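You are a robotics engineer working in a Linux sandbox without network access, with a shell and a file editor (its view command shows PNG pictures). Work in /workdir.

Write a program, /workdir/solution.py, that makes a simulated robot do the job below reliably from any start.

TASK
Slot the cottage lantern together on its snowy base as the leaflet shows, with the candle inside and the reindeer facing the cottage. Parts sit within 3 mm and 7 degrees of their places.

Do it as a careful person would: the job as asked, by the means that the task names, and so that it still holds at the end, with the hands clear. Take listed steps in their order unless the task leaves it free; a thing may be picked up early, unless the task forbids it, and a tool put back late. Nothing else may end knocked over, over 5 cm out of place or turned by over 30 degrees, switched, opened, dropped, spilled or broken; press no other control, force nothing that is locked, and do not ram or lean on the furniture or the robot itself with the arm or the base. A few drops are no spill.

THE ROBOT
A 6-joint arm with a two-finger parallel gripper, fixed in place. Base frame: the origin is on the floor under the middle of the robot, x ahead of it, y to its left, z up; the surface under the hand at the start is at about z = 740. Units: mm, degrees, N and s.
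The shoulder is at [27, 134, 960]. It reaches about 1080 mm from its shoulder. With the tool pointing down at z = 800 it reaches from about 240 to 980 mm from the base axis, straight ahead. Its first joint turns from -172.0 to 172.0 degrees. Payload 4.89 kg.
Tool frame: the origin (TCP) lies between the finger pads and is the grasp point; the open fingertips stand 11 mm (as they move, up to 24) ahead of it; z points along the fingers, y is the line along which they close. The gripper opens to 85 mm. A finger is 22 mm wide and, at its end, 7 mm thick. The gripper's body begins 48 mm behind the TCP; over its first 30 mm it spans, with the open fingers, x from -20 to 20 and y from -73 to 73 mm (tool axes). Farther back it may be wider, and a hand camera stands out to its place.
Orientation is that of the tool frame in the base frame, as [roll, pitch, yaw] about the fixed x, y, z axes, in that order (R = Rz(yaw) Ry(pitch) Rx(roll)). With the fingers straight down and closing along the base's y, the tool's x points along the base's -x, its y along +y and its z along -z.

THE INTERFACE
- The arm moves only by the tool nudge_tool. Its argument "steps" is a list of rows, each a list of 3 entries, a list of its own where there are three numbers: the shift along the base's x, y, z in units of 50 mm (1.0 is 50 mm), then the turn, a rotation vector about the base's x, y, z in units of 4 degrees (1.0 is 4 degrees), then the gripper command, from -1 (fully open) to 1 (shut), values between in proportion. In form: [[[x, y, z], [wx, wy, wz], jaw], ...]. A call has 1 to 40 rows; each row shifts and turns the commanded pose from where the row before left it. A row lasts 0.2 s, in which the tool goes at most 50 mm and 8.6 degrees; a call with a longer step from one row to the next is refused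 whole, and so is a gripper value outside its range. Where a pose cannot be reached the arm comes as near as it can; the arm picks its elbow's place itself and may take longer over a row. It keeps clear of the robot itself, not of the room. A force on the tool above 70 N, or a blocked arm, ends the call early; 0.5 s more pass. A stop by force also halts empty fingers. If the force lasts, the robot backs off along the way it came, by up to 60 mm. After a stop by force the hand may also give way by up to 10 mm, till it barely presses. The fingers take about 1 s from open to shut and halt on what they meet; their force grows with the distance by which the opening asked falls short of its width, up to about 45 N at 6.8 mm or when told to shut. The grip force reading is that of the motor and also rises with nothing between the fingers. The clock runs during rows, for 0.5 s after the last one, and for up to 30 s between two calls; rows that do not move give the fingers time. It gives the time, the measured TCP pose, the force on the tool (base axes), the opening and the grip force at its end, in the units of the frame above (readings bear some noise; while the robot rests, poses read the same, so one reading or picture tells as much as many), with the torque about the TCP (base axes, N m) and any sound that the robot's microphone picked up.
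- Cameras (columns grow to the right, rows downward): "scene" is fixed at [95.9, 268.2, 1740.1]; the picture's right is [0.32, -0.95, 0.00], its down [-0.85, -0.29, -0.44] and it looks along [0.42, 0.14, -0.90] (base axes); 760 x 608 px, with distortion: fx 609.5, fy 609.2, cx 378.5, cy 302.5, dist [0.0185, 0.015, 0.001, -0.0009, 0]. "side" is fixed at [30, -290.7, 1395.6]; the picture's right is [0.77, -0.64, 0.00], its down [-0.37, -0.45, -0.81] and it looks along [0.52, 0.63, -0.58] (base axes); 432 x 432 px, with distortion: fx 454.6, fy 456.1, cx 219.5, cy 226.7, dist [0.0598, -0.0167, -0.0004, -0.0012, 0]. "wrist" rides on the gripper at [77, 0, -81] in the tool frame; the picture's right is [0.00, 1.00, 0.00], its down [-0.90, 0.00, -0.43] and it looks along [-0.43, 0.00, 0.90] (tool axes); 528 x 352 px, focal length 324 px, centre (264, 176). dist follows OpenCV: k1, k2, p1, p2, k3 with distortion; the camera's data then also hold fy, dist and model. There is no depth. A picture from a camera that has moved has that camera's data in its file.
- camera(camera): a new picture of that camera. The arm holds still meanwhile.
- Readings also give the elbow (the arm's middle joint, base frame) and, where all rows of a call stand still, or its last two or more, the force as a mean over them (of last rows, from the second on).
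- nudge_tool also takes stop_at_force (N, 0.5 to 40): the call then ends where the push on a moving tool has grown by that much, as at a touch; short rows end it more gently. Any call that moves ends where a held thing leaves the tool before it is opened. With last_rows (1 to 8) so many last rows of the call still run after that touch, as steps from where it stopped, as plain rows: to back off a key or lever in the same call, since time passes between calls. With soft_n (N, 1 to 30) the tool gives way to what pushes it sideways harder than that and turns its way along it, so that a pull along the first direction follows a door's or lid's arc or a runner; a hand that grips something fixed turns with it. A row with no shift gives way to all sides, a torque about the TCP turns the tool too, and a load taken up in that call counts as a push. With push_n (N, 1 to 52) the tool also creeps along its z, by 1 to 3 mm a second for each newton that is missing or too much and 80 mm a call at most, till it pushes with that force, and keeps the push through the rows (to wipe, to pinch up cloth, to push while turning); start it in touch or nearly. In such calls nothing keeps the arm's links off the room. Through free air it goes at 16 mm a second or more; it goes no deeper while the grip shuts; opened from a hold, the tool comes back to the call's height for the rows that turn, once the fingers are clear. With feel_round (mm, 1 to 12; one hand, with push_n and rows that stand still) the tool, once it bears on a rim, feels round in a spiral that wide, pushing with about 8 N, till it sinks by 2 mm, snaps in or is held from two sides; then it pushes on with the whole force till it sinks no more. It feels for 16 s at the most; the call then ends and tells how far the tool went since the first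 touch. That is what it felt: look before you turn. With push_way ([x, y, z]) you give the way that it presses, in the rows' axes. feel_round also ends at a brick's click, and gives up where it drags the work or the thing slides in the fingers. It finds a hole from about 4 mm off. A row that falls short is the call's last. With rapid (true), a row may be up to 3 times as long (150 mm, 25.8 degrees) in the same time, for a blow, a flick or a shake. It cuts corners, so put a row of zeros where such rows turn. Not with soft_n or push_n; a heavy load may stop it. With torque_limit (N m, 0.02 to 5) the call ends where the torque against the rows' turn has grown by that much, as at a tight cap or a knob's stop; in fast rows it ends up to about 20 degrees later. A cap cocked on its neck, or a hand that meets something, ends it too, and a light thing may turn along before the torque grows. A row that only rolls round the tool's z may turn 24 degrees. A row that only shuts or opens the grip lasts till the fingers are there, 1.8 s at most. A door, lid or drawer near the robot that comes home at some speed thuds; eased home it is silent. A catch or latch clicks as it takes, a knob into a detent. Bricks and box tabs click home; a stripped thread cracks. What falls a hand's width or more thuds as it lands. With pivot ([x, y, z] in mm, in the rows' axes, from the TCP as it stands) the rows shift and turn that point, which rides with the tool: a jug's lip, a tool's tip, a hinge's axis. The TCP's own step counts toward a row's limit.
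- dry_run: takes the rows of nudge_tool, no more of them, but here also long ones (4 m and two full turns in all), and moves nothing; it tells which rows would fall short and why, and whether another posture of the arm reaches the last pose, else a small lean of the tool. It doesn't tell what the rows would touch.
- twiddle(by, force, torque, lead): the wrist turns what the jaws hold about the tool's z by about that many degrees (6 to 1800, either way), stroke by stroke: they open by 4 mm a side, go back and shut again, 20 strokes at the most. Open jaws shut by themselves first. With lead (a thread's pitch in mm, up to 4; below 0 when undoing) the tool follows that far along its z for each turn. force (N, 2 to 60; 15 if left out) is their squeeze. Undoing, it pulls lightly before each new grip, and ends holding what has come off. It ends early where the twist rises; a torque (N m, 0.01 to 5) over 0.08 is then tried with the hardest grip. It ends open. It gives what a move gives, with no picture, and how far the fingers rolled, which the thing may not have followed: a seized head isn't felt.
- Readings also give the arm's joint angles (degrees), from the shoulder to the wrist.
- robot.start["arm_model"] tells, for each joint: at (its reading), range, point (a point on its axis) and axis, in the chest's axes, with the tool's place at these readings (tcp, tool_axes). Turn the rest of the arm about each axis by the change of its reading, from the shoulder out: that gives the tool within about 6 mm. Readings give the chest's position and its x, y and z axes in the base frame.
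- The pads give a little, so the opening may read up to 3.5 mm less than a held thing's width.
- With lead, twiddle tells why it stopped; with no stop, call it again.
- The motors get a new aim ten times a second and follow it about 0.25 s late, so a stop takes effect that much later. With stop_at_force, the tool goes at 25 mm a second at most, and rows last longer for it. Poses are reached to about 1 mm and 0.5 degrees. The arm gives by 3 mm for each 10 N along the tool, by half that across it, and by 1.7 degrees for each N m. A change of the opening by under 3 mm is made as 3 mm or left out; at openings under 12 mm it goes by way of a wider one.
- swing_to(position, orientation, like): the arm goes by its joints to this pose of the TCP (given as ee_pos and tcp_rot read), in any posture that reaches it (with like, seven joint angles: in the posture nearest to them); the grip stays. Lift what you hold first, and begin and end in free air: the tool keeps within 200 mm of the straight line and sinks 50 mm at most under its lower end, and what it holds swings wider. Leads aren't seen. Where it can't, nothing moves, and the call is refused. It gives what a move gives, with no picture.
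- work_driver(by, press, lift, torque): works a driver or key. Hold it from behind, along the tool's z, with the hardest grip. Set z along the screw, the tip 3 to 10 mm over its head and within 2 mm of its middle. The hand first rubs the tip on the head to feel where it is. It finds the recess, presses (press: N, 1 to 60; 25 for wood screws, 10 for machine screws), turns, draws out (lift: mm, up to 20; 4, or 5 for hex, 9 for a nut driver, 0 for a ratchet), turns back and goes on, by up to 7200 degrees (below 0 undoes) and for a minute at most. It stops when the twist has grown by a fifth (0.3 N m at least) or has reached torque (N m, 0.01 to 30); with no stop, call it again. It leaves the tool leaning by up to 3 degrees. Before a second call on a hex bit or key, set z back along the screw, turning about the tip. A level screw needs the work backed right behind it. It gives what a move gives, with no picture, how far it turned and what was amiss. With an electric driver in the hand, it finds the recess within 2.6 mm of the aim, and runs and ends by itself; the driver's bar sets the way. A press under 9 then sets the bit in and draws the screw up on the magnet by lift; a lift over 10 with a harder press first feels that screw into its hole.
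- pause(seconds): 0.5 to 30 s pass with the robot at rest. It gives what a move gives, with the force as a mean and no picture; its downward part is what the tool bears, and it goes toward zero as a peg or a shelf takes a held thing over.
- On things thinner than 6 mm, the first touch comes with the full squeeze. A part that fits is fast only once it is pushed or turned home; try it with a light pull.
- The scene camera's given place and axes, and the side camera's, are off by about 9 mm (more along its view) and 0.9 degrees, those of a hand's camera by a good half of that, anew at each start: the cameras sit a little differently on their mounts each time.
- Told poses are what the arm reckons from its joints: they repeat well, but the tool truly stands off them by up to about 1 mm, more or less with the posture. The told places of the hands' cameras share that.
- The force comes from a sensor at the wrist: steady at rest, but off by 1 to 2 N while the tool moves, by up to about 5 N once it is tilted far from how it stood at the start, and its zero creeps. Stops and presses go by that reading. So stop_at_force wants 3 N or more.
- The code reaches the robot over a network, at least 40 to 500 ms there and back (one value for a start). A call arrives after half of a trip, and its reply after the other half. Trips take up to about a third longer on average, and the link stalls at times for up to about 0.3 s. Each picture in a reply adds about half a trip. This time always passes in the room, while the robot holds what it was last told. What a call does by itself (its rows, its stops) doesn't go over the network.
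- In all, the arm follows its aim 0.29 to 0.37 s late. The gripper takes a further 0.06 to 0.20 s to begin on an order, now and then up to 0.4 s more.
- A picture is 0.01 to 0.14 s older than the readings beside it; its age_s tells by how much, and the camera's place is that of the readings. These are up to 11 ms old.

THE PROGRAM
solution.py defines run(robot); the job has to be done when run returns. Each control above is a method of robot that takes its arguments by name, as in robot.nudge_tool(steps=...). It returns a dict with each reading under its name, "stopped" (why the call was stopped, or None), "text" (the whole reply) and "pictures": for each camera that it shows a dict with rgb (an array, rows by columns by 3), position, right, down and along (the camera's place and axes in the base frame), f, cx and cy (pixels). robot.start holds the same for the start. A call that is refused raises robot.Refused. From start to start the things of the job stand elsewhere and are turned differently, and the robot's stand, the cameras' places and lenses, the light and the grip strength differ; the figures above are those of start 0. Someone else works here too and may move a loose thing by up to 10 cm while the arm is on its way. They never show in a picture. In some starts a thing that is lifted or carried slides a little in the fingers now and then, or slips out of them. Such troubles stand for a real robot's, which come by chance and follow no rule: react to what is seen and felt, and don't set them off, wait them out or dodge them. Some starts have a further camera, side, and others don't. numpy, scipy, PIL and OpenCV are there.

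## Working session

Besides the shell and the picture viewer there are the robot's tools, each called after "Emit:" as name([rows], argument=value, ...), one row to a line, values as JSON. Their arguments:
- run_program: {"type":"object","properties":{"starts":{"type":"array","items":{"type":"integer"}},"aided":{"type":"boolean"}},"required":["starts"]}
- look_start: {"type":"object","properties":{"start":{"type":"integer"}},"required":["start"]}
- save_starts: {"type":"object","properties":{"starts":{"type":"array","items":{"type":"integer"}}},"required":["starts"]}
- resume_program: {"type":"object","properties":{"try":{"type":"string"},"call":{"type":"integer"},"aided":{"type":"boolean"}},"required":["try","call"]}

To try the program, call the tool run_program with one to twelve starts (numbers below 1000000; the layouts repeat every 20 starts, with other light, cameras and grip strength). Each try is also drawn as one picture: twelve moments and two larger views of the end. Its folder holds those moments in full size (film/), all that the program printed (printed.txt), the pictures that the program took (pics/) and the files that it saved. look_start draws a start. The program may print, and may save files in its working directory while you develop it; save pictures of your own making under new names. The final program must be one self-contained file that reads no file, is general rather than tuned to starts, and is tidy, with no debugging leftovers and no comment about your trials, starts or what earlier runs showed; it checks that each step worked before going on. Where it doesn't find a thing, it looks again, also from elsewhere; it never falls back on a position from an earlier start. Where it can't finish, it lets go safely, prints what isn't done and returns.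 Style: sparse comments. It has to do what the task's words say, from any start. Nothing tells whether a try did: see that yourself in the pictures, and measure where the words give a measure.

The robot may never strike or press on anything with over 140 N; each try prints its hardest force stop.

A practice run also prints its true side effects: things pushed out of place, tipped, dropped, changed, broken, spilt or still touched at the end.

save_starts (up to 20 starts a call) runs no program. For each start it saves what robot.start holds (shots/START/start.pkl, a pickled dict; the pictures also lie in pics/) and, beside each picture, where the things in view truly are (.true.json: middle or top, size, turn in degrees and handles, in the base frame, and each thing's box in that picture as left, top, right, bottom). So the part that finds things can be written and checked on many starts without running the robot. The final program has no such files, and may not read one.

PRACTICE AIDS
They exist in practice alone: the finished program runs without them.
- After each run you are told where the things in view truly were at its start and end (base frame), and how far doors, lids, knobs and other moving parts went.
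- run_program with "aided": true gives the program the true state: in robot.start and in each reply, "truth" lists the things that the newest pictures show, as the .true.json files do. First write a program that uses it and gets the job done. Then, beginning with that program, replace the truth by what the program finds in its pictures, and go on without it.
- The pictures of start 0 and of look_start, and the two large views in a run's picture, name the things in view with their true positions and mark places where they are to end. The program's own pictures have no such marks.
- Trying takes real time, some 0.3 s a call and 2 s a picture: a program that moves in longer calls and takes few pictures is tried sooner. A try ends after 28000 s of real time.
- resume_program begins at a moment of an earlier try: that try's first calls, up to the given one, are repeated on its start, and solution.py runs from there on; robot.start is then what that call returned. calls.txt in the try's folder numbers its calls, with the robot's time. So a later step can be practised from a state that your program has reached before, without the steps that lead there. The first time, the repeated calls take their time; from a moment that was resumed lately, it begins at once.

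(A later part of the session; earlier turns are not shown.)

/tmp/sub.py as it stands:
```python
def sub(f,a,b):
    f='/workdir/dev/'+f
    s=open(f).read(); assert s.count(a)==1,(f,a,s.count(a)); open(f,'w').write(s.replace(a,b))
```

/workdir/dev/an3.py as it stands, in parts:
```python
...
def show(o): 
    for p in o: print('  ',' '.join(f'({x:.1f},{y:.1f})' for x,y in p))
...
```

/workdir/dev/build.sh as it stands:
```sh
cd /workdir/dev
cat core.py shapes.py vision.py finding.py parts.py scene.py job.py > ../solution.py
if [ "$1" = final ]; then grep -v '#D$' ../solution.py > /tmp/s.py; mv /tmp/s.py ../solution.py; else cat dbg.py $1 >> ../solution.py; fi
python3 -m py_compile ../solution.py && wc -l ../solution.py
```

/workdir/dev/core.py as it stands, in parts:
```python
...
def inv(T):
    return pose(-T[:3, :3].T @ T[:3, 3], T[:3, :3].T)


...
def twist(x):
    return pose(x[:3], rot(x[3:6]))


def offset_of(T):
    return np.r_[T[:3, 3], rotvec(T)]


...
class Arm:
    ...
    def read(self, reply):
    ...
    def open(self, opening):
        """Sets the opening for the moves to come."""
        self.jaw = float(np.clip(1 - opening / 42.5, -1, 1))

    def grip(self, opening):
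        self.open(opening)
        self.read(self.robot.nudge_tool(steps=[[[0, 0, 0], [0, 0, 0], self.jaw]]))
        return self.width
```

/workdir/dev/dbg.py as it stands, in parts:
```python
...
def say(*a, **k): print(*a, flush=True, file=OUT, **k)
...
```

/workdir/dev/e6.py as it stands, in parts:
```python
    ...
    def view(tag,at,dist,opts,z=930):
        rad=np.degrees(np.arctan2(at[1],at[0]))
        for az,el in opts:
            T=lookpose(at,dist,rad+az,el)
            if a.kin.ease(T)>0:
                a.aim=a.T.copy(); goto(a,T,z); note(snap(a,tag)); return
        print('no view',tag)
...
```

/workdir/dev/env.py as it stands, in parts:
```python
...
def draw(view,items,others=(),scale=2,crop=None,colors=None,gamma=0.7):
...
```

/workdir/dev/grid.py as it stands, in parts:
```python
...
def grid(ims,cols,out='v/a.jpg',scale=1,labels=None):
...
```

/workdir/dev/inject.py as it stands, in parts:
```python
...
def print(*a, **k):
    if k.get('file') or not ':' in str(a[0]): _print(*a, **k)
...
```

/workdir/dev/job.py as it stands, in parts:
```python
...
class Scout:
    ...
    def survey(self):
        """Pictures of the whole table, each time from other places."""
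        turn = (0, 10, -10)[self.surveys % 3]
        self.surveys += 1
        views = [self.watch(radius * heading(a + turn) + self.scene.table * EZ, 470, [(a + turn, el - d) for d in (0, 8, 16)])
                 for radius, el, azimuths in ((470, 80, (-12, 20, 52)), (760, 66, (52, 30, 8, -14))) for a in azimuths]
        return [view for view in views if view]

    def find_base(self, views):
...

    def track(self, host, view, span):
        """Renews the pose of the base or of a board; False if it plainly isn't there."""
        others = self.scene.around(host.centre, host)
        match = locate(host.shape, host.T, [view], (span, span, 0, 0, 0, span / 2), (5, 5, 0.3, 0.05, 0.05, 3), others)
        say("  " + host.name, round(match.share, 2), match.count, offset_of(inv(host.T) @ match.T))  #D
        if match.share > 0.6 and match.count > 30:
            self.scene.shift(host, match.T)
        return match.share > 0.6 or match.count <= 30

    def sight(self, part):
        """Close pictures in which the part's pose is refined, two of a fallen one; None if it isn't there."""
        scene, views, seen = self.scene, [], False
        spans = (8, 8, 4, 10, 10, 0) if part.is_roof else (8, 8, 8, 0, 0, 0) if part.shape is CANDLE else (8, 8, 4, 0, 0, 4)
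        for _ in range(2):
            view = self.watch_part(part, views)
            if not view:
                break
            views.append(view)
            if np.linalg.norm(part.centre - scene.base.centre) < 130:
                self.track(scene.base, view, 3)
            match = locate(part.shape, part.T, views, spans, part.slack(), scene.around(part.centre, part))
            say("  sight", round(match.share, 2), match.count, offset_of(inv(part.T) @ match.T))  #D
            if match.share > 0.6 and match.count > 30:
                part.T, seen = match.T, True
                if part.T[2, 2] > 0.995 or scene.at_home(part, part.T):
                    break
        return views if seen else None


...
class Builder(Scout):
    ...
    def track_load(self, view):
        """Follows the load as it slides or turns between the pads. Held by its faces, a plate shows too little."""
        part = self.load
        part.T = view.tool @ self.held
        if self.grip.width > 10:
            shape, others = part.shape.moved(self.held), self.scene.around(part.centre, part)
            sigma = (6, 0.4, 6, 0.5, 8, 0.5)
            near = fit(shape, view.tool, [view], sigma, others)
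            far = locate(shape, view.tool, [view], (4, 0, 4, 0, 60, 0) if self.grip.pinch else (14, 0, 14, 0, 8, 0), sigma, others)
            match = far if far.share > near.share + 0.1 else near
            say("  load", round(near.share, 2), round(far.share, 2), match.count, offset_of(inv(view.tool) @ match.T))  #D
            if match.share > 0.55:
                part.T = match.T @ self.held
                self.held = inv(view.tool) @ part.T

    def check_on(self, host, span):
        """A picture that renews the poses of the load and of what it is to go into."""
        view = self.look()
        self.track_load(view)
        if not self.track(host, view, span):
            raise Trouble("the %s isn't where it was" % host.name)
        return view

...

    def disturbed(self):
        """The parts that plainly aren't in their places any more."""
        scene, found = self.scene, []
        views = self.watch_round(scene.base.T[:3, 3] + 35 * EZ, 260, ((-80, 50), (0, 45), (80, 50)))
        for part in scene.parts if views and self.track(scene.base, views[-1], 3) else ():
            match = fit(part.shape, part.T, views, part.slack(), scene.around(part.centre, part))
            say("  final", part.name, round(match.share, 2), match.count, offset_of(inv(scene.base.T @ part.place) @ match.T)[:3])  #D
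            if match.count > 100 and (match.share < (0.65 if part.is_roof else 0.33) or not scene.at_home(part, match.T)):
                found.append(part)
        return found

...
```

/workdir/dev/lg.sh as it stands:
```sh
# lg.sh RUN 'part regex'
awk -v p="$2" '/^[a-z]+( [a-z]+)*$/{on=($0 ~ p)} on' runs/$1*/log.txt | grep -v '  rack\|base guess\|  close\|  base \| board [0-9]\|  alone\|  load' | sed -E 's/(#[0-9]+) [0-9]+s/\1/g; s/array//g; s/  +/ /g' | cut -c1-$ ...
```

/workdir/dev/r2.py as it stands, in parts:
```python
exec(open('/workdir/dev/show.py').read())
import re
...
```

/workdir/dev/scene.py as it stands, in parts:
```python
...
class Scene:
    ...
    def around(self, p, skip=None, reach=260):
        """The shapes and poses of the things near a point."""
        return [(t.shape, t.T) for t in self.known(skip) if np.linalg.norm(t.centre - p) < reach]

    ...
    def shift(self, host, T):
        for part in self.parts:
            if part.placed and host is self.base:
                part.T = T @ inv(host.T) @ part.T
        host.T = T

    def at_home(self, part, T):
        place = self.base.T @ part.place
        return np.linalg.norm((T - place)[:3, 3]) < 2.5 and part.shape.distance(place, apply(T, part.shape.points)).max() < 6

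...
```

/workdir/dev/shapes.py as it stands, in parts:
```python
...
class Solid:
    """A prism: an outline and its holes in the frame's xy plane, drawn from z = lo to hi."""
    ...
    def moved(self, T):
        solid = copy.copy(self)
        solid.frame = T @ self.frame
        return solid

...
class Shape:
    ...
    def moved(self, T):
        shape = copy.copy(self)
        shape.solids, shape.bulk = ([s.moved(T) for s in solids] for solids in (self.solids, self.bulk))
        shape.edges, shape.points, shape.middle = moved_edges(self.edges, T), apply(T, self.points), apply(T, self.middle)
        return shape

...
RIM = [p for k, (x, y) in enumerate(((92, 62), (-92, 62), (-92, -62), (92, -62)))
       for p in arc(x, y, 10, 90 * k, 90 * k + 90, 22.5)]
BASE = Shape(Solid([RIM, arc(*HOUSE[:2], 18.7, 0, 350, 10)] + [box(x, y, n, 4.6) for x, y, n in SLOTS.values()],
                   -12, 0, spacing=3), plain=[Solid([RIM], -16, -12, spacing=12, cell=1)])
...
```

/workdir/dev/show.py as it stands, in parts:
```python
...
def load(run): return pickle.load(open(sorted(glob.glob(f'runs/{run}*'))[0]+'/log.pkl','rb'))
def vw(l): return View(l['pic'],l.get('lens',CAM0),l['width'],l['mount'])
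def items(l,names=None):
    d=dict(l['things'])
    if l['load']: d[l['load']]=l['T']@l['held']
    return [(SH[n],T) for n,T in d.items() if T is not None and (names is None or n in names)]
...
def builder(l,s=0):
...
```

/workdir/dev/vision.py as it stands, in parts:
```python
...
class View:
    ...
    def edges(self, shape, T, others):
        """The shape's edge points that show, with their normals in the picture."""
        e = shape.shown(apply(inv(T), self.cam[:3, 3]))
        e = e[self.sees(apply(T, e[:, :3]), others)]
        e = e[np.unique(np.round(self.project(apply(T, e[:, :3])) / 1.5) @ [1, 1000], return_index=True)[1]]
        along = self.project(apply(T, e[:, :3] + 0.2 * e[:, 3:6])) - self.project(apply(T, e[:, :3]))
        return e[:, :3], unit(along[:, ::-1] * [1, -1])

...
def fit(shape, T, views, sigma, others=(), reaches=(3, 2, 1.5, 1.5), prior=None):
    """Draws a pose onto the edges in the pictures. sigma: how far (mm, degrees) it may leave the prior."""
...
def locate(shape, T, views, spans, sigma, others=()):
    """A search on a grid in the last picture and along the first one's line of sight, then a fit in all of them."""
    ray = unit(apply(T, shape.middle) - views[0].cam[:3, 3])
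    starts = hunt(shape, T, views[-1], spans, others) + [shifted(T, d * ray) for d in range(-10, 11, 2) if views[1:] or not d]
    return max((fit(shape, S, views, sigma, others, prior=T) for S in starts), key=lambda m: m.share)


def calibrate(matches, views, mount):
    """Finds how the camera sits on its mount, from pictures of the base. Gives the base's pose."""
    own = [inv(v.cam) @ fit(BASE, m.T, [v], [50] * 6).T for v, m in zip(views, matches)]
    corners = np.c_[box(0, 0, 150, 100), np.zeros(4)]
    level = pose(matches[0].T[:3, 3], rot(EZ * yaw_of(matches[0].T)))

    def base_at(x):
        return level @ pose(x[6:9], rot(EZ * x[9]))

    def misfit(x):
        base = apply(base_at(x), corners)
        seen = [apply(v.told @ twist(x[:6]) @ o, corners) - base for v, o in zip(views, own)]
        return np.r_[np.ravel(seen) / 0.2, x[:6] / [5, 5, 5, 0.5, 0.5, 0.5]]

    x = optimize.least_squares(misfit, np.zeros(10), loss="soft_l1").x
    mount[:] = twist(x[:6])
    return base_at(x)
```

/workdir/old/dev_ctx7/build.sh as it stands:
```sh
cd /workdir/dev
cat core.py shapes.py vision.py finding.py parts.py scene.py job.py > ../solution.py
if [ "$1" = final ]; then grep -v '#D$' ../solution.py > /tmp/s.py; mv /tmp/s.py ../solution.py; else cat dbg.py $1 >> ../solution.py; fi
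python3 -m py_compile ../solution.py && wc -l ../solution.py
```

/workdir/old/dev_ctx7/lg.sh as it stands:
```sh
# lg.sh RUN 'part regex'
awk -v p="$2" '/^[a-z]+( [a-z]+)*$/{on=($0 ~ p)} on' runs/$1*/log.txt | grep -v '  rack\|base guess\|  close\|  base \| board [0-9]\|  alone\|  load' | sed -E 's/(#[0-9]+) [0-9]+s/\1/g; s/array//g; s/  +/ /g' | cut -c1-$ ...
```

```bash
cd /workdir; cat dev/env.py; bash dev/build.sh; cat > dev/bt.py <<'E'
exec(open('/workdir/dev/show.py').read())
for run in sys.argv[1:]:
    L=load(run); s=int(run.split('start')[1])%20
    use=[i for i,l in enumerate(L) if l['tag'] in('check_on','sight','disturbed') and l['things']['base'] is not None]
    Bs=np.array([offset_of(L[i]['things']['base']) for i in use]); B0=L[use[0]]['things']['base']
    B=B0@twist(np.median([offset_of(inv(B0)@L[i]['things']['base']) for i in use],0))
    out=[]
    for i in use:
        l=L[i]; j=builder(l,s); sc=j.scene; sc.shift(sc.base,B); v=vw(l)
        if l['load']: j.P[l['load']].T=l['T']@l['held']
        oth=sc.around(sc.base.centre,sc.base)
        if len(v.edges(BASE,B,oth)[0])<15: continue
        m=locate(BASE,B,[v],(3,3,0,0,0,1.5),(5,5,0.3,0.05,0.05,3),oth); d=offset_of(inv(B)@m.T)
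        out.append(np.hypot(*d[:2]))
        if np.hypot(*d[:2])>1.0 or m.share<0.65: print(run,i,l['tag'],len(l['placed']),round(m.share,2),m.count,d[[0,1,5]])
    print(run,len(out),np.percentile(out,[50,90,100]))
E
OMP_NUM_THREADS=1 python3 dev/bt.py 019_start40 019_start56 019_start58 019_start41
```

```text
import os,sys,glob,time,json
sys.path.insert(0,'/workdir/dev')
from grid import grid
for _f in ['core','shapes','vision','finding','parts','scene','job','dbg']:
    if os.path.exists(f'/workdir/dev/{_f}.py'): exec(compile(open(f'/workdir/dev/{_f}.py').read(),_f+'.py','exec'))
def draw(view,items,others=(),scale=2,crop=None,colors=None,gamma=0.7):
    im=cv2.resize((255*(view.rgb/255)**gamma).astype(np.uint8),None,fx=scale,fy=scale,interpolation=cv2.INTER_CUBIC); allp=[]
    for k,(sh,T) in enumerate(items):
        P,n=view.edges(sh,T,list(others)+[it for it in items if it[1] is not T])
        if not len(P): continue
        uv=view.project(apply(T,P)); q,ok=view.nearest_edge(uv,n,1.5); good=ok&(np.linalg.norm(q-uv,axis=1)<0.9); allp.append(uv)
        for p,g in zip((uv+.5)*scale-.5,good): cv2.circle(im,(int(round(p[0])),int(round(p[1]))),1 if scale>2 else 0 if scale<2 else 1,(0,255,0) if g else (0,80,255),-1)
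    if crop and allp:
        c=((np.vstack(allp).min(0)+np.vstack(allp).max(0))/2*scale).astype(int); w,h=crop
        x=int(np.clip(c[0]-w//2,0,im.shape[1]-w)); y=int(np.clip(c[1]-h//2,0,im.shape[0]-h)); im=im[y:y+h,x:x+w]
    return np.ascontiguousarray(im[::-1,::-1])
1735 ../solution.py
019_start40 67 sight 9 0.99 78 [ 0.   1.3 -0.1]
019_start40 79 check_on 10 0.62 29 [ 0.6  0.1 -0. ]
019_start40 86 check_on 10 0.94 194 [1.1 0.3 0.1]
019_start40 87 check_on 10 0.77 35 [1.7 0.5 0.1]
019_start40 88 sight 10 0.84 191 [-1.9  0.2  0.1]
019_start40 90 check_on 10 0.95 191 [1.3 0.4 0.1]
019_start40 91 check_on 10 0.68 44 [1.7 0.3 0.2]
019_start40 92 sight 10 0.84 191 [-1.5  0.2  0.2]
019_start40 94 check_on 10 0.96 191 [1.6 0.4 0.1]
019_start40 95 check_on 10 0.63 30 [1.6 0.3 0.3]
019_start40 97 check_on 10 0.82 112 [2.  0.  0.1]
019_start40 107 sight 10 0.91 65 [1.5 0.4 0.2]
019_start40 109 check_on 10 0.97 182 [1.8 0.4 0.2]
019_start40 111 sight 10 0.85 194 [-1.4  0.1  0.1]
019_start40 113 check_on 10 0.96 186 [1.6 0.7 0.2]
019_start40 114 check_on 10 0.62 37 [2.2 0.3 0.2]
019_start40 115 sight 10 0.91 186 [1.6 0.5 0.2]
019_start40 118 check_on 11 0.94 179 [2.4 0.7 0.1]
019_start40 119 check_on 11 0.77 93 [2.2 0.2 0.2]
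019_start40 121 disturbed 12 0.91 141 [2.2 0.6 0.2]
019_start40 123 disturbed 12 0.95 192 [1.9 0.4 0.2]
019_start40 66 [0.6 1.9 2.5]
019_start56 93 sight 11 0.92 192 [-1.1  0.1 -0.1]
019_start56 95 disturbed 12 0.84 160 [-1.8  3.6 -0. ]
019_start56 51 [0.5 0.9 4. ]
019_start58 25 check_on 0 1.0 97 [-1.4 -0.3 -0. ]
019_start58 26 check_on 0 1.0 219 [-1.3 -0.1  0. ]
019_start58 75 sight 9 0.97 184 [-0.9 -0.5  0. ]
019_start58 76 sight 10 1.0 30 [-0.4  0.9  0. ]
019_start58 85 sight 11 0.72 151 [0.3 1.2 0. ]
019_start58 86 disturbed 12 0.71 177 [0.2 1.3 0. ]
019_start58 41 [0.6 1.  1.4]
019_start41 85 sight 10 1.0 28 [-0.   1.8  0. ]
019_start41 42 [0.3 0.8 1.8]
```

```bash
cd /workdir; cat > /tmp/v1.py <<'E'
exec(open('/workdir/dev/show.py').read())
ims=[];labs=[]
for run,idx in (('019_start40',[88,90]),('019_start56',[95,94])):
    L=load(run); s=int(run.split('start')[1])%20
    for i in idx:
        l=L[i]; j=builder(l,s); sc=j.scene; v=vw(l)
        if l['load']: j.P[l['load']].T=l['T']@l['held']
        oth=sc.around(sc.base.centre,sc.base)
        m=locate(BASE,sc.base.T,[v],(3,3,0,0,0,1.5),(5,5,0.3,0.05,0.05,3),oth)
        tb=[t for t in l['truth'] if 'base' in t['name']]
        print(i,m.share,m.count,offset_of(m.T),[(t['centre'],t.get('turn')) for t in tb], offset_of(l['T']))
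        ims.append(cv2.resize(draw(v,[(BASE,m.T)],oth),None,fx=.8,fy=.8,interpolation=cv2.INTER_AREA)); labs.append(f'{run} {i}')
grid(ims,2,labels=labs)
E
OMP_NUM_THREADS=1 python3 /tmp/v1.py
```

```text
88 0.8769230769230769 195 [522.8 375.  756.2   0.1   0.1  -7.4] [([524.0, 375.0, 748.0], None)] [411.9 275.8 876.8 -76.4 143.4  13.4]
90 0.945054945054945 182 [523.2 375.1 756.2   0.1   0.1  -7.4] [([524.0, 375.0, 748.0], None)] [ 443.4  326.3  923.  -127.1 -112.3  -16.4]
95 0.8410596026490066 151 [564.8 213.7 756.3  -0.   -0.   67.5] [([565.0, 215.0, 748.0], None)] [486.1 184.1 924.2 -28.7 158.1   5.3]
94 0.8873239436619719 142 [565.7 214.6 756.2  -0.   -0.   67.4] [([565.0, 215.0, 748.0], None)] [528.6 276.9 930.4  82.9 145.1 -10.4]
```

View /workdir/v/a.jpg

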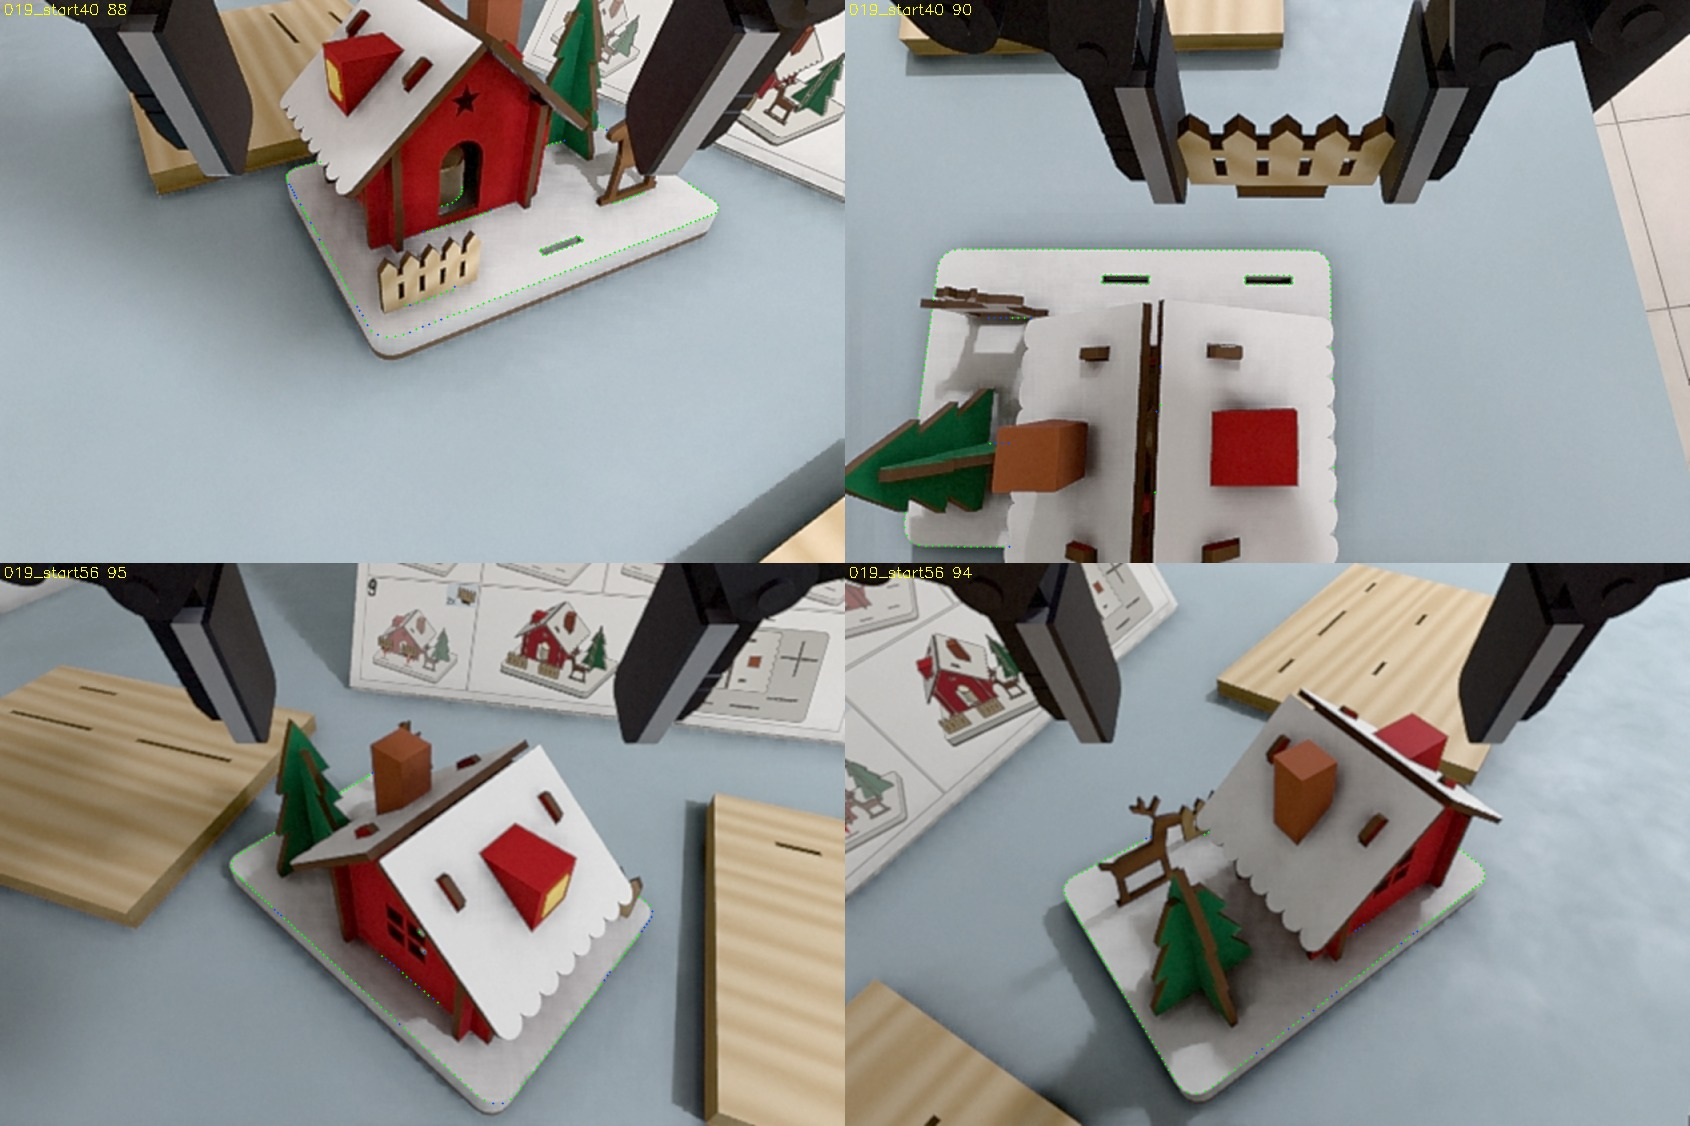

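```bash
cd /workdir; cat > dev/bt.py <<'E'
exec(open('/workdir/dev/show.py').read())
B2=copy.copy(BASE); e=Solid([RIM],-12,0,spacing=3).edges(); B2.edges=np.vstack([BASE.edges,e[e[:,2]==-12]])
tot={}
for run in sys.argv[1:]:
    L=load(run); s=int(run.split('start')[1])%20
    use=[i for i,l in enumerate(L) if l['tag'] in('check_on','sight','disturbed') and l['things']['base'] is not None]
    B=L[use[0]]['things']['base']; sg=(5,5,0.3,0.05,0.05,3)
    for i in use:
        l=L[i]; j=builder(l,s); sc=j.scene; sc.shift(sc.base,B); v=vw(l)
        if l['load']: j.P[l['load']].T=l['T']@l['held']
        oth=sc.around(sc.base.centre,sc.base)
        if len(v.edges(BASE,B,oth)[0])<30: continue
        for nm,sh in (('top',BASE),('both',B2)):
            far=locate(sh,B,[v],(3,3,0,0,0,1.5),sg,oth); near=fit(sh,B,[v],sg,oth)
            for k,m in (('far',far),('near',near),('mix',far if far.share>near.share+.1 else near)):
                d=offset_of(inv(B)@m.T); tot.setdefault((nm,k),[]).append((np.hypot(*d[:2]),m.share))
for k,r in tot.items():
    r=np.array(r); print(k,len(r),np.round(np.percentile(r[:,0],[50,90,98,100]),2).tolist(),np.round(np.percentile(r[:,1],[0,5,50]),2).tolist())
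E
(OMP_NUM_THREADS=1 python3 dev/bt.py 019_start40 019_start56 019_start58 019_start47 > /tmp/o1 &  OMP_NUM_THREADS=1 python3 dev/bt.py 019_start41 019_start53 019_start55 019_start59 > /tmp/o2; wait); cat /tmp/o1 /tmp/o2
```

```text
('top', 'far') 192 [0.78, 1.81, 2.82, 4.34] [0.52, 0.75, 0.94]
('top', 'near') 192 [0.78, 1.74, 2.46, 3.16] [0.52, 0.73, 0.94]
('top', 'mix') 192 [0.78, 1.81, 2.57, 3.16] [0.52, 0.75, 0.94]
('both', 'far') 192 [0.75, 2.05, 2.82, 3.62] [0.52, 0.75, 0.94]
('both', 'near') 192 [0.74, 1.66, 2.46, 3.16] [0.52, 0.74, 0.94]
('both', 'mix') 192 [0.74, 1.84, 2.59, 3.16] [0.52, 0.75, 0.94]
('top', 'far') 201 [0.79, 1.91, 2.64, 3.71] [0.63, 0.75, 0.92]
('top', 'near') 201 [0.78, 1.62, 2.43, 2.59] [0.53, 0.74, 0.92]
('top', 'mix') 201 [0.79, 1.84, 2.47, 2.64] [0.63, 0.75, 0.92]
('both', 'far') 201 [0.81, 1.87, 2.59, 3.18] [0.7, 0.75, 0.91]
('both', 'near') 201 [0.79, 1.62, 2.43, 2.59] [0.53, 0.74, 0.91]
('both', 'mix') 201 [0.81, 1.84, 2.47, 2.64] [0.7, 0.75, 0.91]
```

```bash
cd /workdir/dev; python3 - <<'E'
exec(open('/tmp/sub.py').read())
sub('vision.py','''def calibrate(matches''','''def follow(shape, T, views, spans, sigma, others):
    """A fit where the thing was last, unless it plainly fits better nearby."""
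    near, far = fit(shape, T, views, sigma, others), locate(shape, T, views, spans, sigma, others)
    return far if far.share > near.share + 0.1 else near


def calibrate(matches''')
sub('job.py','''            shape, others = part.shape.moved(self.held), self.scene.around(part.centre, part)
            sigma = (6, 0.4, 6, 0.5, 8, 0.5)
            near = fit(shape, view.tool, [view], sigma, others)
            far = locate(shape, view.tool, [view], (4, 0, 4, 0, 60, 0) if self.grip.pinch else (14, 0, 14, 0, 8, 0), sigma, others)
            match = far if far.share > near.share + 0.1 else near
            say("  load", round(near.share, 2), round(far.share, 2), match.count, offset_of(inv(view.tool) @ match.T))  #D
''','''            shape, others = part.shape.moved(self.held), self.scene.around(part.centre, part)
            spans = (4, 0, 4, 0, 60, 0) if self.grip.pinch else (14, 0, 14, 0, 8, 0)
            match = follow(shape, view.tool, [view], spans, (6, 0.4, 6, 0.5, 8, 0.5), others)
            say("  load", round(match.share, 2), match.count, offset_of(inv(view.tool) @ match.T))  #D
''')
sub('job.py','def track(self, host, view, span):','def track(self, host, views, span):')
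sub('job.py','match = locate(host.shape, host.T, [view], (span','match = follow(host.shape, host.T, views, (span')
sub('job.py','self.track(scene.base, view, 3)','self.track(scene.base, views, 3)')
sub('job.py','if not self.track(host, view, span):','if not self.track(host, [view], span):')
sub('job.py','''        """The parts that plainly aren't in their places any more."""''','''        """The outer parts that plainly aren't in their places any more; the roofs vouch for what is under them."""''')
sub('job.py','''        for part in scene.parts if views and self.track(scene.base, views[-1], 3) else ():
''','''        if not views or not self.track(scene.base, views, 3):
            views = self.survey()
            self.find_base(views)
        for part in scene.parts[5:]:
''')
sub('job.py','''            if match.count > 100 and (match.share < (0.65 if part.is_roof else 0.33) or not scene.at_home(part, match.T)):
''','''            astray = np.linalg.norm((match.T - part.T)[:3, 3]) > 3.5
            if match.count > 100 and (astray or match.share < (0.65 if part.is_roof else 0.33)):
''')
E
grep -h "final" ../runs/019*/log.txt | awk '{print}' | sed -E 's/ +/ /g' | sort -k2,3 | head -100
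```

```text
 final candle 0.7 20 [-0. -3.3 -0.2]
 final candle 0.82 22 [0.3 1.5 0.3]
 final candle 0.83 18 [1. 0.3 0.1]
 final candle 1.0 12 [-0.1 0.6 -0. ]
 final candle 1.0 23 [ 0.2 0.4 -0.2]
 final candle 1.0 3 [-0.5 -0.2 -0.1]
 final candle 1.0 4 [ 0.2 0.6 -0. ]
 final chimney roof 0.76 891 [-0.1 0.9 1.1]
 final chimney roof 0.84 869 [ 0.1 -1. -0.2]
 final chimney roof 0.84 869 [2. 0. 1.6]
 final chimney roof 0.84 918 [-0.4 0.4 -0.1]
 final chimney roof 0.85 863 [0.2 0.2 0.1]
 final chimney roof 0.89 843 [ 0.2 0.8 -0.1]
 final chimney roof 0.9 896 [-0.2 0.9 0.7]
 final door gable 0.46 341 [-0.1 -0.2 0.8]
 final door gable 0.47 315 [ 0.8 -0.5 0.5]
 final door gable 0.52 414 [0.6 1. 1.1]
 final door gable 0.53 421 [-0.6 -0.7 0.4]
 final door gable 0.68 441 [0.2 0.8 0.6]
 final door gable 0.75 568 [-0.2 -0.2 0.7]
 final door gable 0.77 559 [-0.5 0.1 0.2]
 final dormer roof 0.83 700 [ 0.7 -0.2 0.6]
 final dormer roof 0.88 670 [0.4 0.4 0.4]
 final dormer roof 0.89 672 [-0.8 -0.6 0.6]
 final dormer roof 0.89 902 [0.5 0.2 0.2]
 final dormer roof 0.9 841 [-1.5 -0.1 -1.1]
 final dormer roof 0.9 931 [ 0.4 -0.2 0.3]
 final dormer roof 0.95 675 [-0.6 -0.7 0.5]
 final left fence 0.68 271 [ 1. -0.2 0. ]
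 final left fence 0.74 400 [-0.3 -0.4 0. ]
 final left fence 0.77 403 [1.1 1.8 0.6]
 final left fence 0.78 198 [-0.4 0.6 -0.2]
 final left fence 0.89 389 [0.2 0.5 0.3]
 final left fence 0.9 505 [-0. 0.1 0.1]
 final left fence 0.9 566 [ 0.2 0.2 -0.2]
 final left wall 0.47 155 [-0.1 0.8 -0. ]
 final left wall 0.49 186 [-0.8 0.3 0.1]
 final left wall 0.62 256 [0.1 0.2 0.2]
 final left wall 0.63 144 [ 1.4 0.8 -0.4]
 final left wall 0.63 194 [-0.2 -0.8 0.3]
 final left wall 0.65 158 [0.4 1.4 0.3]
 final left wall 0.79 188 [-0. -0.2 0.2]
 final pointed fir half 0.57 537 [ 0.6 -1.7 0.8]
 final pointed fir half 0.68 575 [-0.4 0.7 -0.1]
 final pointed fir half 0.75 544 [ 1.3 -0.7 0.8]
 final pointed fir half 0.77 533 [0.3 0.9 0.9]
 final pointed fir half 0.77 577 [0.4 0.6 0.3]
 final pointed fir half 0.8 510 [ 0.3 -0.1 -0. ]
 final pointed fir half 0.87 533 [-0. -0.6 -0. ]
 final reindeer 0.73 757 [-0.1 -0.5 -0.6]
 final reindeer 0.73 786 [-0.2 1.4 0.8]
 final reindeer 0.77 526 [ 2.3 -0. 0.2]
 final reindeer 0.77 716 [-0.7 0.2 -0.1]
 final reindeer 0.83 636 [ 0.1 0.3 -0.5]
 final reindeer 0.86 568 [ 0. -0.1 0.1]
 final reindeer 0.87 705 [-0.2 0.6 0.3]
 final right fence 0.72 425 [-0.4 -0.7 0.1]
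 final right fence 0.77 330 [-0.1 0.5 -0. ]
 final right fence 0.83 280 [2.6 0. 0.1]
 final right fence 0.83 422 [0.8 1.9 0.7]
 final right fence 0.85 437 [ 0. -0.1 -0. ]
 final right fence 0.86 447 [0.1 0.6 0. ]
 final right fence 0.93 428 [-0.5 0. -0.6]
 final right wall 0.52 190 [-0.4 0.3 -0.2]
 final right wall 0.54 191 [ 0.8 -0.1 0.5]
 final right wall 0.54 230 [0.2 0.7 0.3]
 final right wall 0.55 204 [ 0.5 -2.4 0.3]
 final right wall 0.67 182 [0.9 0.4 0.6]
 final right wall 0.72 253 [ 0.9 0.1 -0. ]
 final right wall 0.74 269 [ 0.2 -0.1 -0.2]
 final tabbed fir half 0.52 388 [ 1.8 1.4 -0.1]
 final tabbed fir half 0.65 627 [0.3 0.9 1. ]
 final tabbed fir half 0.69 590 [-0.5 -0.2 -0. ]
 final tabbed fir half 0.78 605 [-0.2 0.1 0.4]
 final tabbed fir half 0.82 541 [-0.5 0.3 0.2]
 final tabbed fir half 0.85 430 [ 0.2 -0.2 -0.3]
 final tabbed fir half 0.85 444 [-0.4 0.1 -0. ]
 final window gable 0.62 505 [ 2.7 -0.5 0.6]
 final window gable 0.67 415 [-0.2 0.3 0.4]
 final window gable 0.68 206 [-0.2 0.1 1. ]
 final window gable 0.71 398 [0.3 0.7 1.4]
 final window gable 0.71 505 [-0.6 0.5 0.9]
 final window gable 0.73 320 [-0.1 0.2 1.2]
 final window gable 0.73 360 [0.1 0.6 1. ]
```

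```bash
cd /workdir/dev; python3 - <<'E'
exec(open('/tmp/sub.py').read())
sub('job.py','''        if not views or not self.track(scene.base, views, 3):
            views = self.survey()
            self.find_base(views)
        for part in scene.parts[5:]:
''','''        for part in scene.parts[5:] if views and self.track(scene.base, views, 3) else ():
''')
E
cd ..; bash dev/build.sh inject.py
```

```text
1771 ../solution.py
```

Emit:
run_program(starts=[2,6,7,10,17], aided=true)

```text
start 2: the program ran to its end; ended at 2114 s after 980 calls; force stops 0; side effects: none; picture: runs/021_start2/film.png
truly, at the start (base frame, mm): snowy base middle [570.0, 295.0, 748.0], turned -9.0 degrees; battery candle middle [711.0, -37.0, 758.0], turned -100.0 degrees; door gable middle [634.0, 585.0, 796.0], turned -79.0 degrees; window gable middle [610.0, 713.0, 796.0], turned -79.0 degrees; side wall middle [559.0, 703.0, 772.0], turned -79.0 degrees; side wall middle [582.0, 576.0, 772.0], turned -79.0 degrees; dormer roof middle [442.0, 703.0, 766.0], turned 83.0 degrees; chimney roof middle [413.0, 547.0, 766.0], turned -4.0 degrees; tabbed fir half middle [630.0, 96.0, 787.0], turned -94.0 degrees; pointed fir half middle [624.0, 8.0, 789.0], turned -94.0 degrees; reindeer middle [618.0, -77.0, 783.0], turned -94.0 degrees; picket fence middle [558.0, 63.0, 764.0], turned -94.0 degrees; picket fence middle [551.0, -37.0, 764.0], turned -94.0 degrees; garden board middle [554.0, 13.0, 747.0], turned -94.0 degrees
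truly, at the end (base frame, mm): snowy base middle [570.0, 295.0, 748.0], turned -9.0 degrees; battery candle middle [542.0, 318.0, 770.0], turned -114.0 degrees; door gable middle [762.0, -24.0, 742.0], turned -180.0 degrees; window gable middle [546.0, 349.0, 797.0], turned -9.0 degrees; side wall middle [559.0, 703.0, 772.0], turned -79.0 degrees; side wall middle [583.0, 576.0, 772.0], turned -79.0 degrees; dormer roof middle [442.0, 703.0, 766.0], turned 83.0 degrees; chimney roof middle [413.0, 547.0, 766.0], turned -4.0 degrees; tabbed fir half middle [640.0, 311.0, 788.0], turned 171.0 degrees; pointed fir half middle [640.0, 311.0, 802.0], turned -99.0 degrees; reindeer middle [622.0, 248.0, 784.0], turned -9.0 degrees; picket fence middle [492.0, 251.0, 765.0], turned -9.0 degrees; picket fence middle [565.0, 239.0, 765.0], turned 171.0 degrees; garden board middle [554.0, 13.0, 747.0], turned -94.0 degrees; cottage lantern leaflet middle [864.0, 320.0, 873.0], turned -83.0 degrees
FAILED door gable
placed 7 clock 2112

start 6: the program ran to its end; ended at 2570 s after 1213 calls; force stops 0; side effects: none; picture: runs/021_start6/film.png
truly, at the start (base frame, mm): snowy base middle [629.0, 248.0, 748.0], turned 179.0 degrees; battery candle middle [549.0, -98.0, 781.0], turned -178.0 degrees; door gable middle [728.0, 539.0, 796.0], turned -86.0 degrees; window gable middle [720.0, 669.0, 796.0], turned -86.0 degrees; side wall middle [668.0, 665.0, 772.0], turned -86.0 degrees; side wall middle [676.0, 536.0, 772.0], turned -86.0 degrees; dormer roof middle [545.0, 694.0, 766.0], turned -69.0 degrees; chimney roof middle [551.0, 512.0, 772.0], turned 112.0 degrees; tabbed fir half middle [709.0, 93.0, 787.0], turned -84.0 degrees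; pointed fir half middle [717.0, 5.0, 789.0], turned -84.0 degrees; reindeer middle [726.0, -80.0, 783.0], turned -84.0 degrees; picket fence middle [643.0, 48.0, 764.0], turned -84.0 degrees; picket fence middle [653.0, -52.0, 764.0], turned -84.0 degrees; garden board middle [648.0, -2.0, 747.0], turned -84.0 degrees
truly, at the end (base frame, mm): snowy base middle [629.0, 248.0, 748.0], turned 179.0 degrees; battery candle middle [661.0, 230.0, 770.0], turned 169.0 degrees; door gable middle [662.0, 262.0, 797.0], turned -1.0 degrees; window gable middle [661.0, 198.0, 797.0], turned 179.0 degrees; side wall middle [623.0, 230.0, 785.0], turned 89.0 degrees; side wall middle [700.0, 229.0, 785.0], turned 89.0 degrees; dormer roof middle [700.0, 229.0, 832.0], turned 179.0 degrees; chimney roof middle [619.0, 231.0, 837.0], turned 179.0 degrees; tabbed fir half middle [562.0, 221.0, 788.0], turned -1.0 degrees; pointed fir half middle [562.0, 221.0, 802.0], turned 89.0 degrees; reindeer middle [571.0, 286.0, 784.0], turned 179.0 degrees; picket fence middle [850.0, 331.0, 749.0], turned -178.0 degrees; picket fence middle [653.0, -51.0, 764.0], turned -84.0 degrees; cottage lantern leaflet middle [964.0, 339.0, 873.0], turned -88.0 degrees; garden board middle [649.0, -2.0, 747.0], turned -84.0 degrees; wall board middle [643.0, 599.0, 747.0], turned -86.0 degrees
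FAILED left fence
placed 10 clock 2568

start 7: the program ran to its end; ended at 679 s after 334 calls; force stops 0; side effects: none; picture: runs/021_start7/film.png
truly, at the start (base frame, mm): snowy base middle [625.0, 182.0, 748.0], turned 156.0 degrees; battery candle middle [860.0, -172.0, 758.0], turned 92.0 degrees; door gable middle [782.0, 492.0, 796.0], turned -82.0 degrees; window gable middle [764.0, 620.0, 796.0], turned -82.0 degrees; side wall middle [712.0, 613.0, 772.0], turned -82.0 degrees; side wall middle [730.0, 484.0, 772.0], turned -82.0 degrees; dormer roof middle [603.0, 583.0, 766.0], turned -126.0 degrees; chimney roof middle [649.0, 472.0, 772.0], turned -82.0 degrees; tabbed fir half middle [760.0, -3.0, 787.0], turned -88.0 degrees; pointed fir half middle [762.0, -91.0, 789.0], turned -88.0 degrees; reindeer middle [764.0, -176.0, 783.0], turned -88.0 degrees; picket fence middle [691.0, -43.0, 764.0], turned -88.0 degrees; picket fence middle [693.0, -143.0, 764.0], turned -88.0 degrees; garden board middle [692.0, -93.0, 747.0], turned -88.0 degrees
truly, at the end (base frame, mm): snowy base middle [625.0, 182.0, 748.0], turned 156.0 degrees; battery candle middle [647.0, 152.0, 770.0], turned 48.0 degrees; door gable middle [660.0, 182.0, 797.0], turned -24.0 degrees; window gable middle [633.0, 123.0, 797.0], turned 156.0 degrees; side wall middle [725.0, 494.0, 773.0], turned -92.0 degrees; side wall middle [856.0, 434.0, 742.0], turned 127.0 degrees; dormer roof middle [591.0, 742.0, 751.0], turned -144.0 degrees; chimney roof middle [645.0, 719.0, 761.0], turned -38.0 degrees; tabbed fir half middle [760.0, -3.0, 787.0], turned -88.0 degrees; pointed fir half middle [762.0, -91.0, 789.0], turned -88.0 degrees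; reindeer middle [764.0, -176.0, 783.0], turned -88.0 degrees; picket fence middle [691.0, -43.0, 764.0], turned -88.0 degrees; picket fence middle [693.0, -143.0, 764.0], turned -88.0 degrees; wall board middle [694.0, 430.0, 747.0], turned -92.0 degrees; cottage lantern leaflet middle [1006.0, 246.0, 873.0], turned -90.0 degrees
FAILED left wall
placed 3 clock 672

start 10: the program ran to its end; ended at 1805 s after 845 calls; force stops 0; side effects: none; picture: runs/021_start10/film.png
truly, at the start (base frame, mm): snowy base middle [539.0, 266.0, 748.0], turned 45.0 degrees; battery candle middle [647.0, -125.0, 781.0], turned 154.0 degrees; door gable middle [632.0, 485.0, 796.0], turned -90.0 degrees; window gable middle [632.0, 615.0, 796.0], turned -90.0 degrees; side wall middle [580.0, 615.0, 772.0], turned -90.0 degrees; side wall middle [580.0, 485.0, 772.0], turned -90.0 degrees; dormer roof middle [486.0, 650.0, 766.0], turned 18.0 degrees; chimney roof middle [395.0, 470.0, 757.0], turned -177.0 degrees; tabbed fir half middle [608.0, 64.0, 787.0], turned -90.0 degrees; pointed fir half middle [608.0, -24.0, 789.0], turned -90.0 degrees; reindeer middle [608.0, -109.0, 783.0], turned -90.0 degrees; picket fence middle [538.0, 26.0, 764.0], turned -90.0 degrees; picket fence middle [538.0, -74.0, 764.0], turned -90.0 degrees; garden board middle [538.0, -24.0, 747.0], turned -90.0 degrees
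truly, at the end (base frame, mm): snowy base middle [539.0, 266.0, 748.0], turned 45.0 degrees; battery candle middle [503.0, 256.0, 770.0], turned 19.0 degrees; door gable middle [526.0, 234.0, 797.0], turned -135.0 degrees; window gable middle [481.0, 279.0, 797.0], turned 45.0 degrees; side wall middle [530.0, 283.0, 785.0], turned 135.0 degrees; side wall middle [477.0, 229.0, 785.0], turned 135.0 degrees; dormer roof middle [477.0, 228.0, 832.0], turned 45.0 degrees; chimney roof middle [534.0, 286.0, 837.0], turned 45.0 degrees; tabbed fir half middle [566.0, 333.0, 788.0], turned 45.0 degrees; pointed fir half middle [612.0, 198.0, 752.0], turned -115.0 degrees; reindeer middle [607.0, 281.0, 784.0], turned 45.0 degrees; picket fence middle [529.0, 177.0, 765.0], turned -135.0 degrees; picket fence middle [581.0, 229.0, 765.0], turned -135.0 degrees; cottage lantern leaflet middle [859.0, 267.0, 873.0], turned -106.0 degrees; garden board middle [537.0, -24.0, 747.0], turned -90.0 degrees; wall board middle [548.0, 550.0, 747.0], turned -90.0 degrees
FAILED pointed fir half
placed 11 clock 1803

start 17: the program ran to its end; ended at 1648 s after 845 calls; force stops 0; side effects: none; picture: runs/021_start17/film.png
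truly, at the start (base frame, mm): snowy base middle [566.0, 342.0, 748.0], turned 178.0 degrees; battery candle middle [532.0, -70.0, 781.0], turned -120.0 degrees; door gable middle [671.0, 562.0, 796.0], turned -94.0 degrees; window gable middle [681.0, 691.0, 796.0], turned -94.0 degrees; side wall middle [629.0, 695.0, 772.0], turned -94.0 degrees; side wall middle [619.0, 566.0, 772.0], turned -94.0 degrees; dormer roof middle [473.0, 701.0, 762.0], turned 180.0 degrees; chimney roof middle [518.0, 564.0, 772.0], turned -144.0 degrees; tabbed fir half middle [674.0, 132.0, 787.0], turned -89.0 degrees; pointed fir half middle [675.0, 44.0, 789.0], turned -89.0 degrees; reindeer middle [677.0, -41.0, 783.0], turned -89.0 degrees; picket fence middle [604.0, 93.0, 764.0], turned -89.0 degrees; picket fence middle [606.0, -7.0, 764.0], turned -89.0 degrees
truly, at the end (base frame, mm): snowy base middle [565.0, 343.0, 748.0], turned 177.0 degrees; battery candle middle [597.0, 323.0, 770.0], turned -137.0 degrees; door gable middle [598.0, 355.0, 797.0], turned -3.0 degrees; window gable middle [595.0, 291.0, 797.0], turned -3.0 degrees; side wall middle [559.0, 325.0, 785.0], turned -93.0 degrees; side wall middle [634.0, 321.0, 786.0], turned -93.0 degrees; dormer roof middle [635.0, 321.0, 832.0], turned 177.0 degrees; chimney roof middle [554.0, 326.0, 837.0], turned 177.0 degrees; tabbed fir half middle [497.0, 318.0, 788.0], turned -3.0 degrees; pointed fir half middle [498.0, 318.0, 802.0], turned 87.0 degrees; reindeer middle [508.0, 383.0, 784.0], turned 177.0 degrees; picket fence middle [638.0, 395.0, 765.0], turned -3.0 degrees; picket fence middle [564.0, 399.0, 765.0], turned 177.0 degrees; garden board middle [606.0, 43.0, 747.0], turned -89.0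 degrees; cottage lantern leaflet middle [923.0, 390.0, 873.0], turned -103.0 degrees; wall board middle [594.0, 633.0, 747.0], turned -95.0 degrees
placed 12 clock 1645
```

```bash
cd /workdir; bash dev/lg.sh 021_start2 'door gable' 150; echo ------; bash dev/lg.sh 021_start7 'left wall' 150
```

```text
door gable
#45 sight 0.86 555 [ 0.2 0. 0.4 -0.1 -0.1 0.1]
 near [ 0.1 -0.1 0.4 0.2 0. -0.1] tilt 0 grip 4 False [ 0. 0. 60.4]
 grip 3.6 force [-0.4 0.7 0.8] err [0.4 0.3 0.4 0.1 0.1 0.1]
 out [-0. -0. 16.]
INJECT door gable 5 22
TROUBLE door gable it slipped out of the fingers
#47 #48 #49 spot [552. 372. 748.2] door gable 0.37/887
 spot [596. 470.5 748.2] door gable 0.00/0
 spot [596. 470.5 793.2] door gable 0.00/0
 spot [596. 470.5 833.2] door gable 0.00/0
#58 #59 #60 spot [717. 291. 748.2] door gable 0.85/1529
 found door gable [758.4 277. 762.8 70.8 -95.9 -92.7] 80 ('err', ([-0.6, -0.2, 0.8]), 100)
#61 sight 0.8 555 [ 0.1 -0. -0.1 -0.1 0.1 0.1]
#62 sight 0.8 1119 [-0. -0. -0. 0.1 -0. 0. ]
 nudge [-0.2 -1. 0. ] 0 [ -8.8 -51.1 0.1] False
#63 sight 0.19 532 [ 4.9 -3.4 -2. 0.2 -0.3 1.8]
#64 sight 0.16 971 [ 3.5 -5.8 2. 1.6 0.5 4.1]
#65 #66 #67 spot [720. 288. 748.2] door gable 0.87/1439
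 found door gable [756.3 268.3 762.1 67.7 -98.1 -94.5] 81 ('err', ([-0.7, -0.1, 0.6]), 100)
#68 sight 0.76 530 [ 0.1 0. 0.2 0.6 -0.2 0.3]
#69 sight 0.78 1105 [-0.4 -0.5 -0.3 -0.5 0.2 -0.2]
 nudge [-0.2 -1. 0. ] 0 [ -8.9 -50.9 0.2] False
#70 sight 0.22 496 [ 1.8 -8.3 4.7 -0.6 -0.1 -0.3]
#71 sight 0.21 1124 [-9.3 -1.8 -5. 0.1 -0.7 4.2]
#72 #73 #74 spot [720. 282. 748.2] door gable 0.88/1433
 found door gable [ 754.8 262.1 761. 65.4 -100. -95.9] 81 ('err', ([-0.3, 0. , 0.7]), 99)
#75 sight 0.81 561 [0.2 0.1 0.1 0.1 0. 0.1]
#76 sight 0.83 1067 [-0. 0.1 0. 0.3 -0.1 -0. ]
 nudge [-0.2 -1. 0. ] 0 [ -8.4 -50.7 0.7] False
#77 sight 0.22 453 [ 1.7 -0.9 2.5 3.6 -0.3 0.1]
#78 sight 0.16 1054 [-8. 2.3 -4.5 0.1 -1.1 4.4]
#79 #80 #81 spot [720. 279. 748.2] door gable 0.87/1426
 found door gable [ 753.5 258.2 760.6 64. -101.3 -96.7] 81 ('err', ([0.1, 0. , 0.4]), 99)
#82 sight 0.78 541 [ 0.1 0. 0.1 0.2 -0. 0.4]
#83 sight 0.82 1100 [-0.1 -0.3 -0.2 -0.2 0.1 -0.2]
 nudge [-0.2 -1. 0. ] 0 [ -7.6 -51. -0.1] False
#84 sight 0.2 517 [ 4.4 -6.4 4. -4.7 3.9 0.5]
#85 sight 0.18 950 [ 6.4 -4.3 4.8 1.9 -2.1 0.8]
#86 #87 #88 spot [720. 273. 748.2] door gable 0.87/1418
 found door gable [ 751. 249.8 759.2 60.3 -103.6 -98.6] 82 ('err', ([ 0. , -0.5, 0.5]), 98)
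#89 sight 0.78 548 [ 0.1 0. 0.2 0.2 -0.1 0.4]
#90 sight 0.84 1103 [-0.2 -0.1 -0.1 -0.2 0.1 -0.1]
 near [-0.2 -0.2 -0.1 0. -0. -0.1] tilt 49 grip 40 True [ 0. 23.2 -0.5]
 pinch False [-0.2 -2.2 -0.1] [ 0.6 1.8 -2.2] [ 0. 0. -2.2]
 grip 40.0 force [-0.3 -2.4 0. ] err [-2.3 -1.3 1.2 0. -0.2 -0.1]
 out [-1.9 -2.3 15.7]
 rest 1 False (([762. , 17.3, 743.2, 90. , 0. , 0. ]), 38)
 down [-0.1 0.9 0.1 -0.1 0.1 -0.1] [2.2 2.3 3.2] True
FAILED door gable

------
left wall
#60 sight 0.86 352 [-0.5 0.9 0.1 4.1 -0.2 0.1]
 near [-0.2 1.1 1.4 2.1 0.4 0.1] tilt 4 grip 4 False [ 0. 0. 54.4]
 grip 3.8 force [0. 0.4 0.6] err [-0.4 -0.2 -0.6 0.5 -0.2 0.1]
 out [-1.7 -0.2 15.9]
INJECT left wall 7 25
TROUBLE left wall it slipped out of the fingers
#62 #63 #64 spot [729. 351. 748.4] left wall 0.90/1174
 found left wall [714.7 405.4 757.5 73.3 62.7 62.4] 90 ('err', ([0.6, 0.8, 0.5]), 90)
#65 sight 0.87 476 [-0.2 0.5 -0.4 -0.2 -0.2 -0.2]
#66 sight 0.86 916 [ 0.1 -0.4 0.3 -0.1 0.1 0.1]
 near [ 0. -0. 0. 0.2 0.1 0.2] tilt 30 grip 58.6 True [ 9.4 21. 29.3]
 pinch False [ 0. -0.6 1.5] [-0.4 0. -2.7] [ 0. 0. -2.2]
 grip 58.9 force [-0.9 -1.4 6.5] err [ 0.2 0.3 0.7 -0.1 -0.3 -0.1]
 out [-0. 0. 16.]
 rest 1 True (([726.3, 513.8, 786.1, 75.2, -65.5, 75.1]), 60)
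TROUBLE left wall the wall board isn't where it was
 rest 2 True False
 rest 4 True (([726.3, 513.8, 786.1, 75.2, -65.5, 75.1]), 60)
TROUBLE left wall the wall board isn't where it was
 rest 2 True False
 rest 4 True (([726.3, 513.8, 786.1, 75.2, -65.5, 75.1]), 60)
TROUBLE left wall the wall board isn't where it was
 rest 2 True False
 rest 4 True (([726.3, 513.8, 786.1, 75.2, -65.5, 75.1]), 60)
TROUBLE left wall the wall board isn't where it was
FAILED left wall
 rest 2 True False
 rest 4 True (([726.3, 513.8, 786.1, 75.2, -65.5, 75.1]), 60)
```

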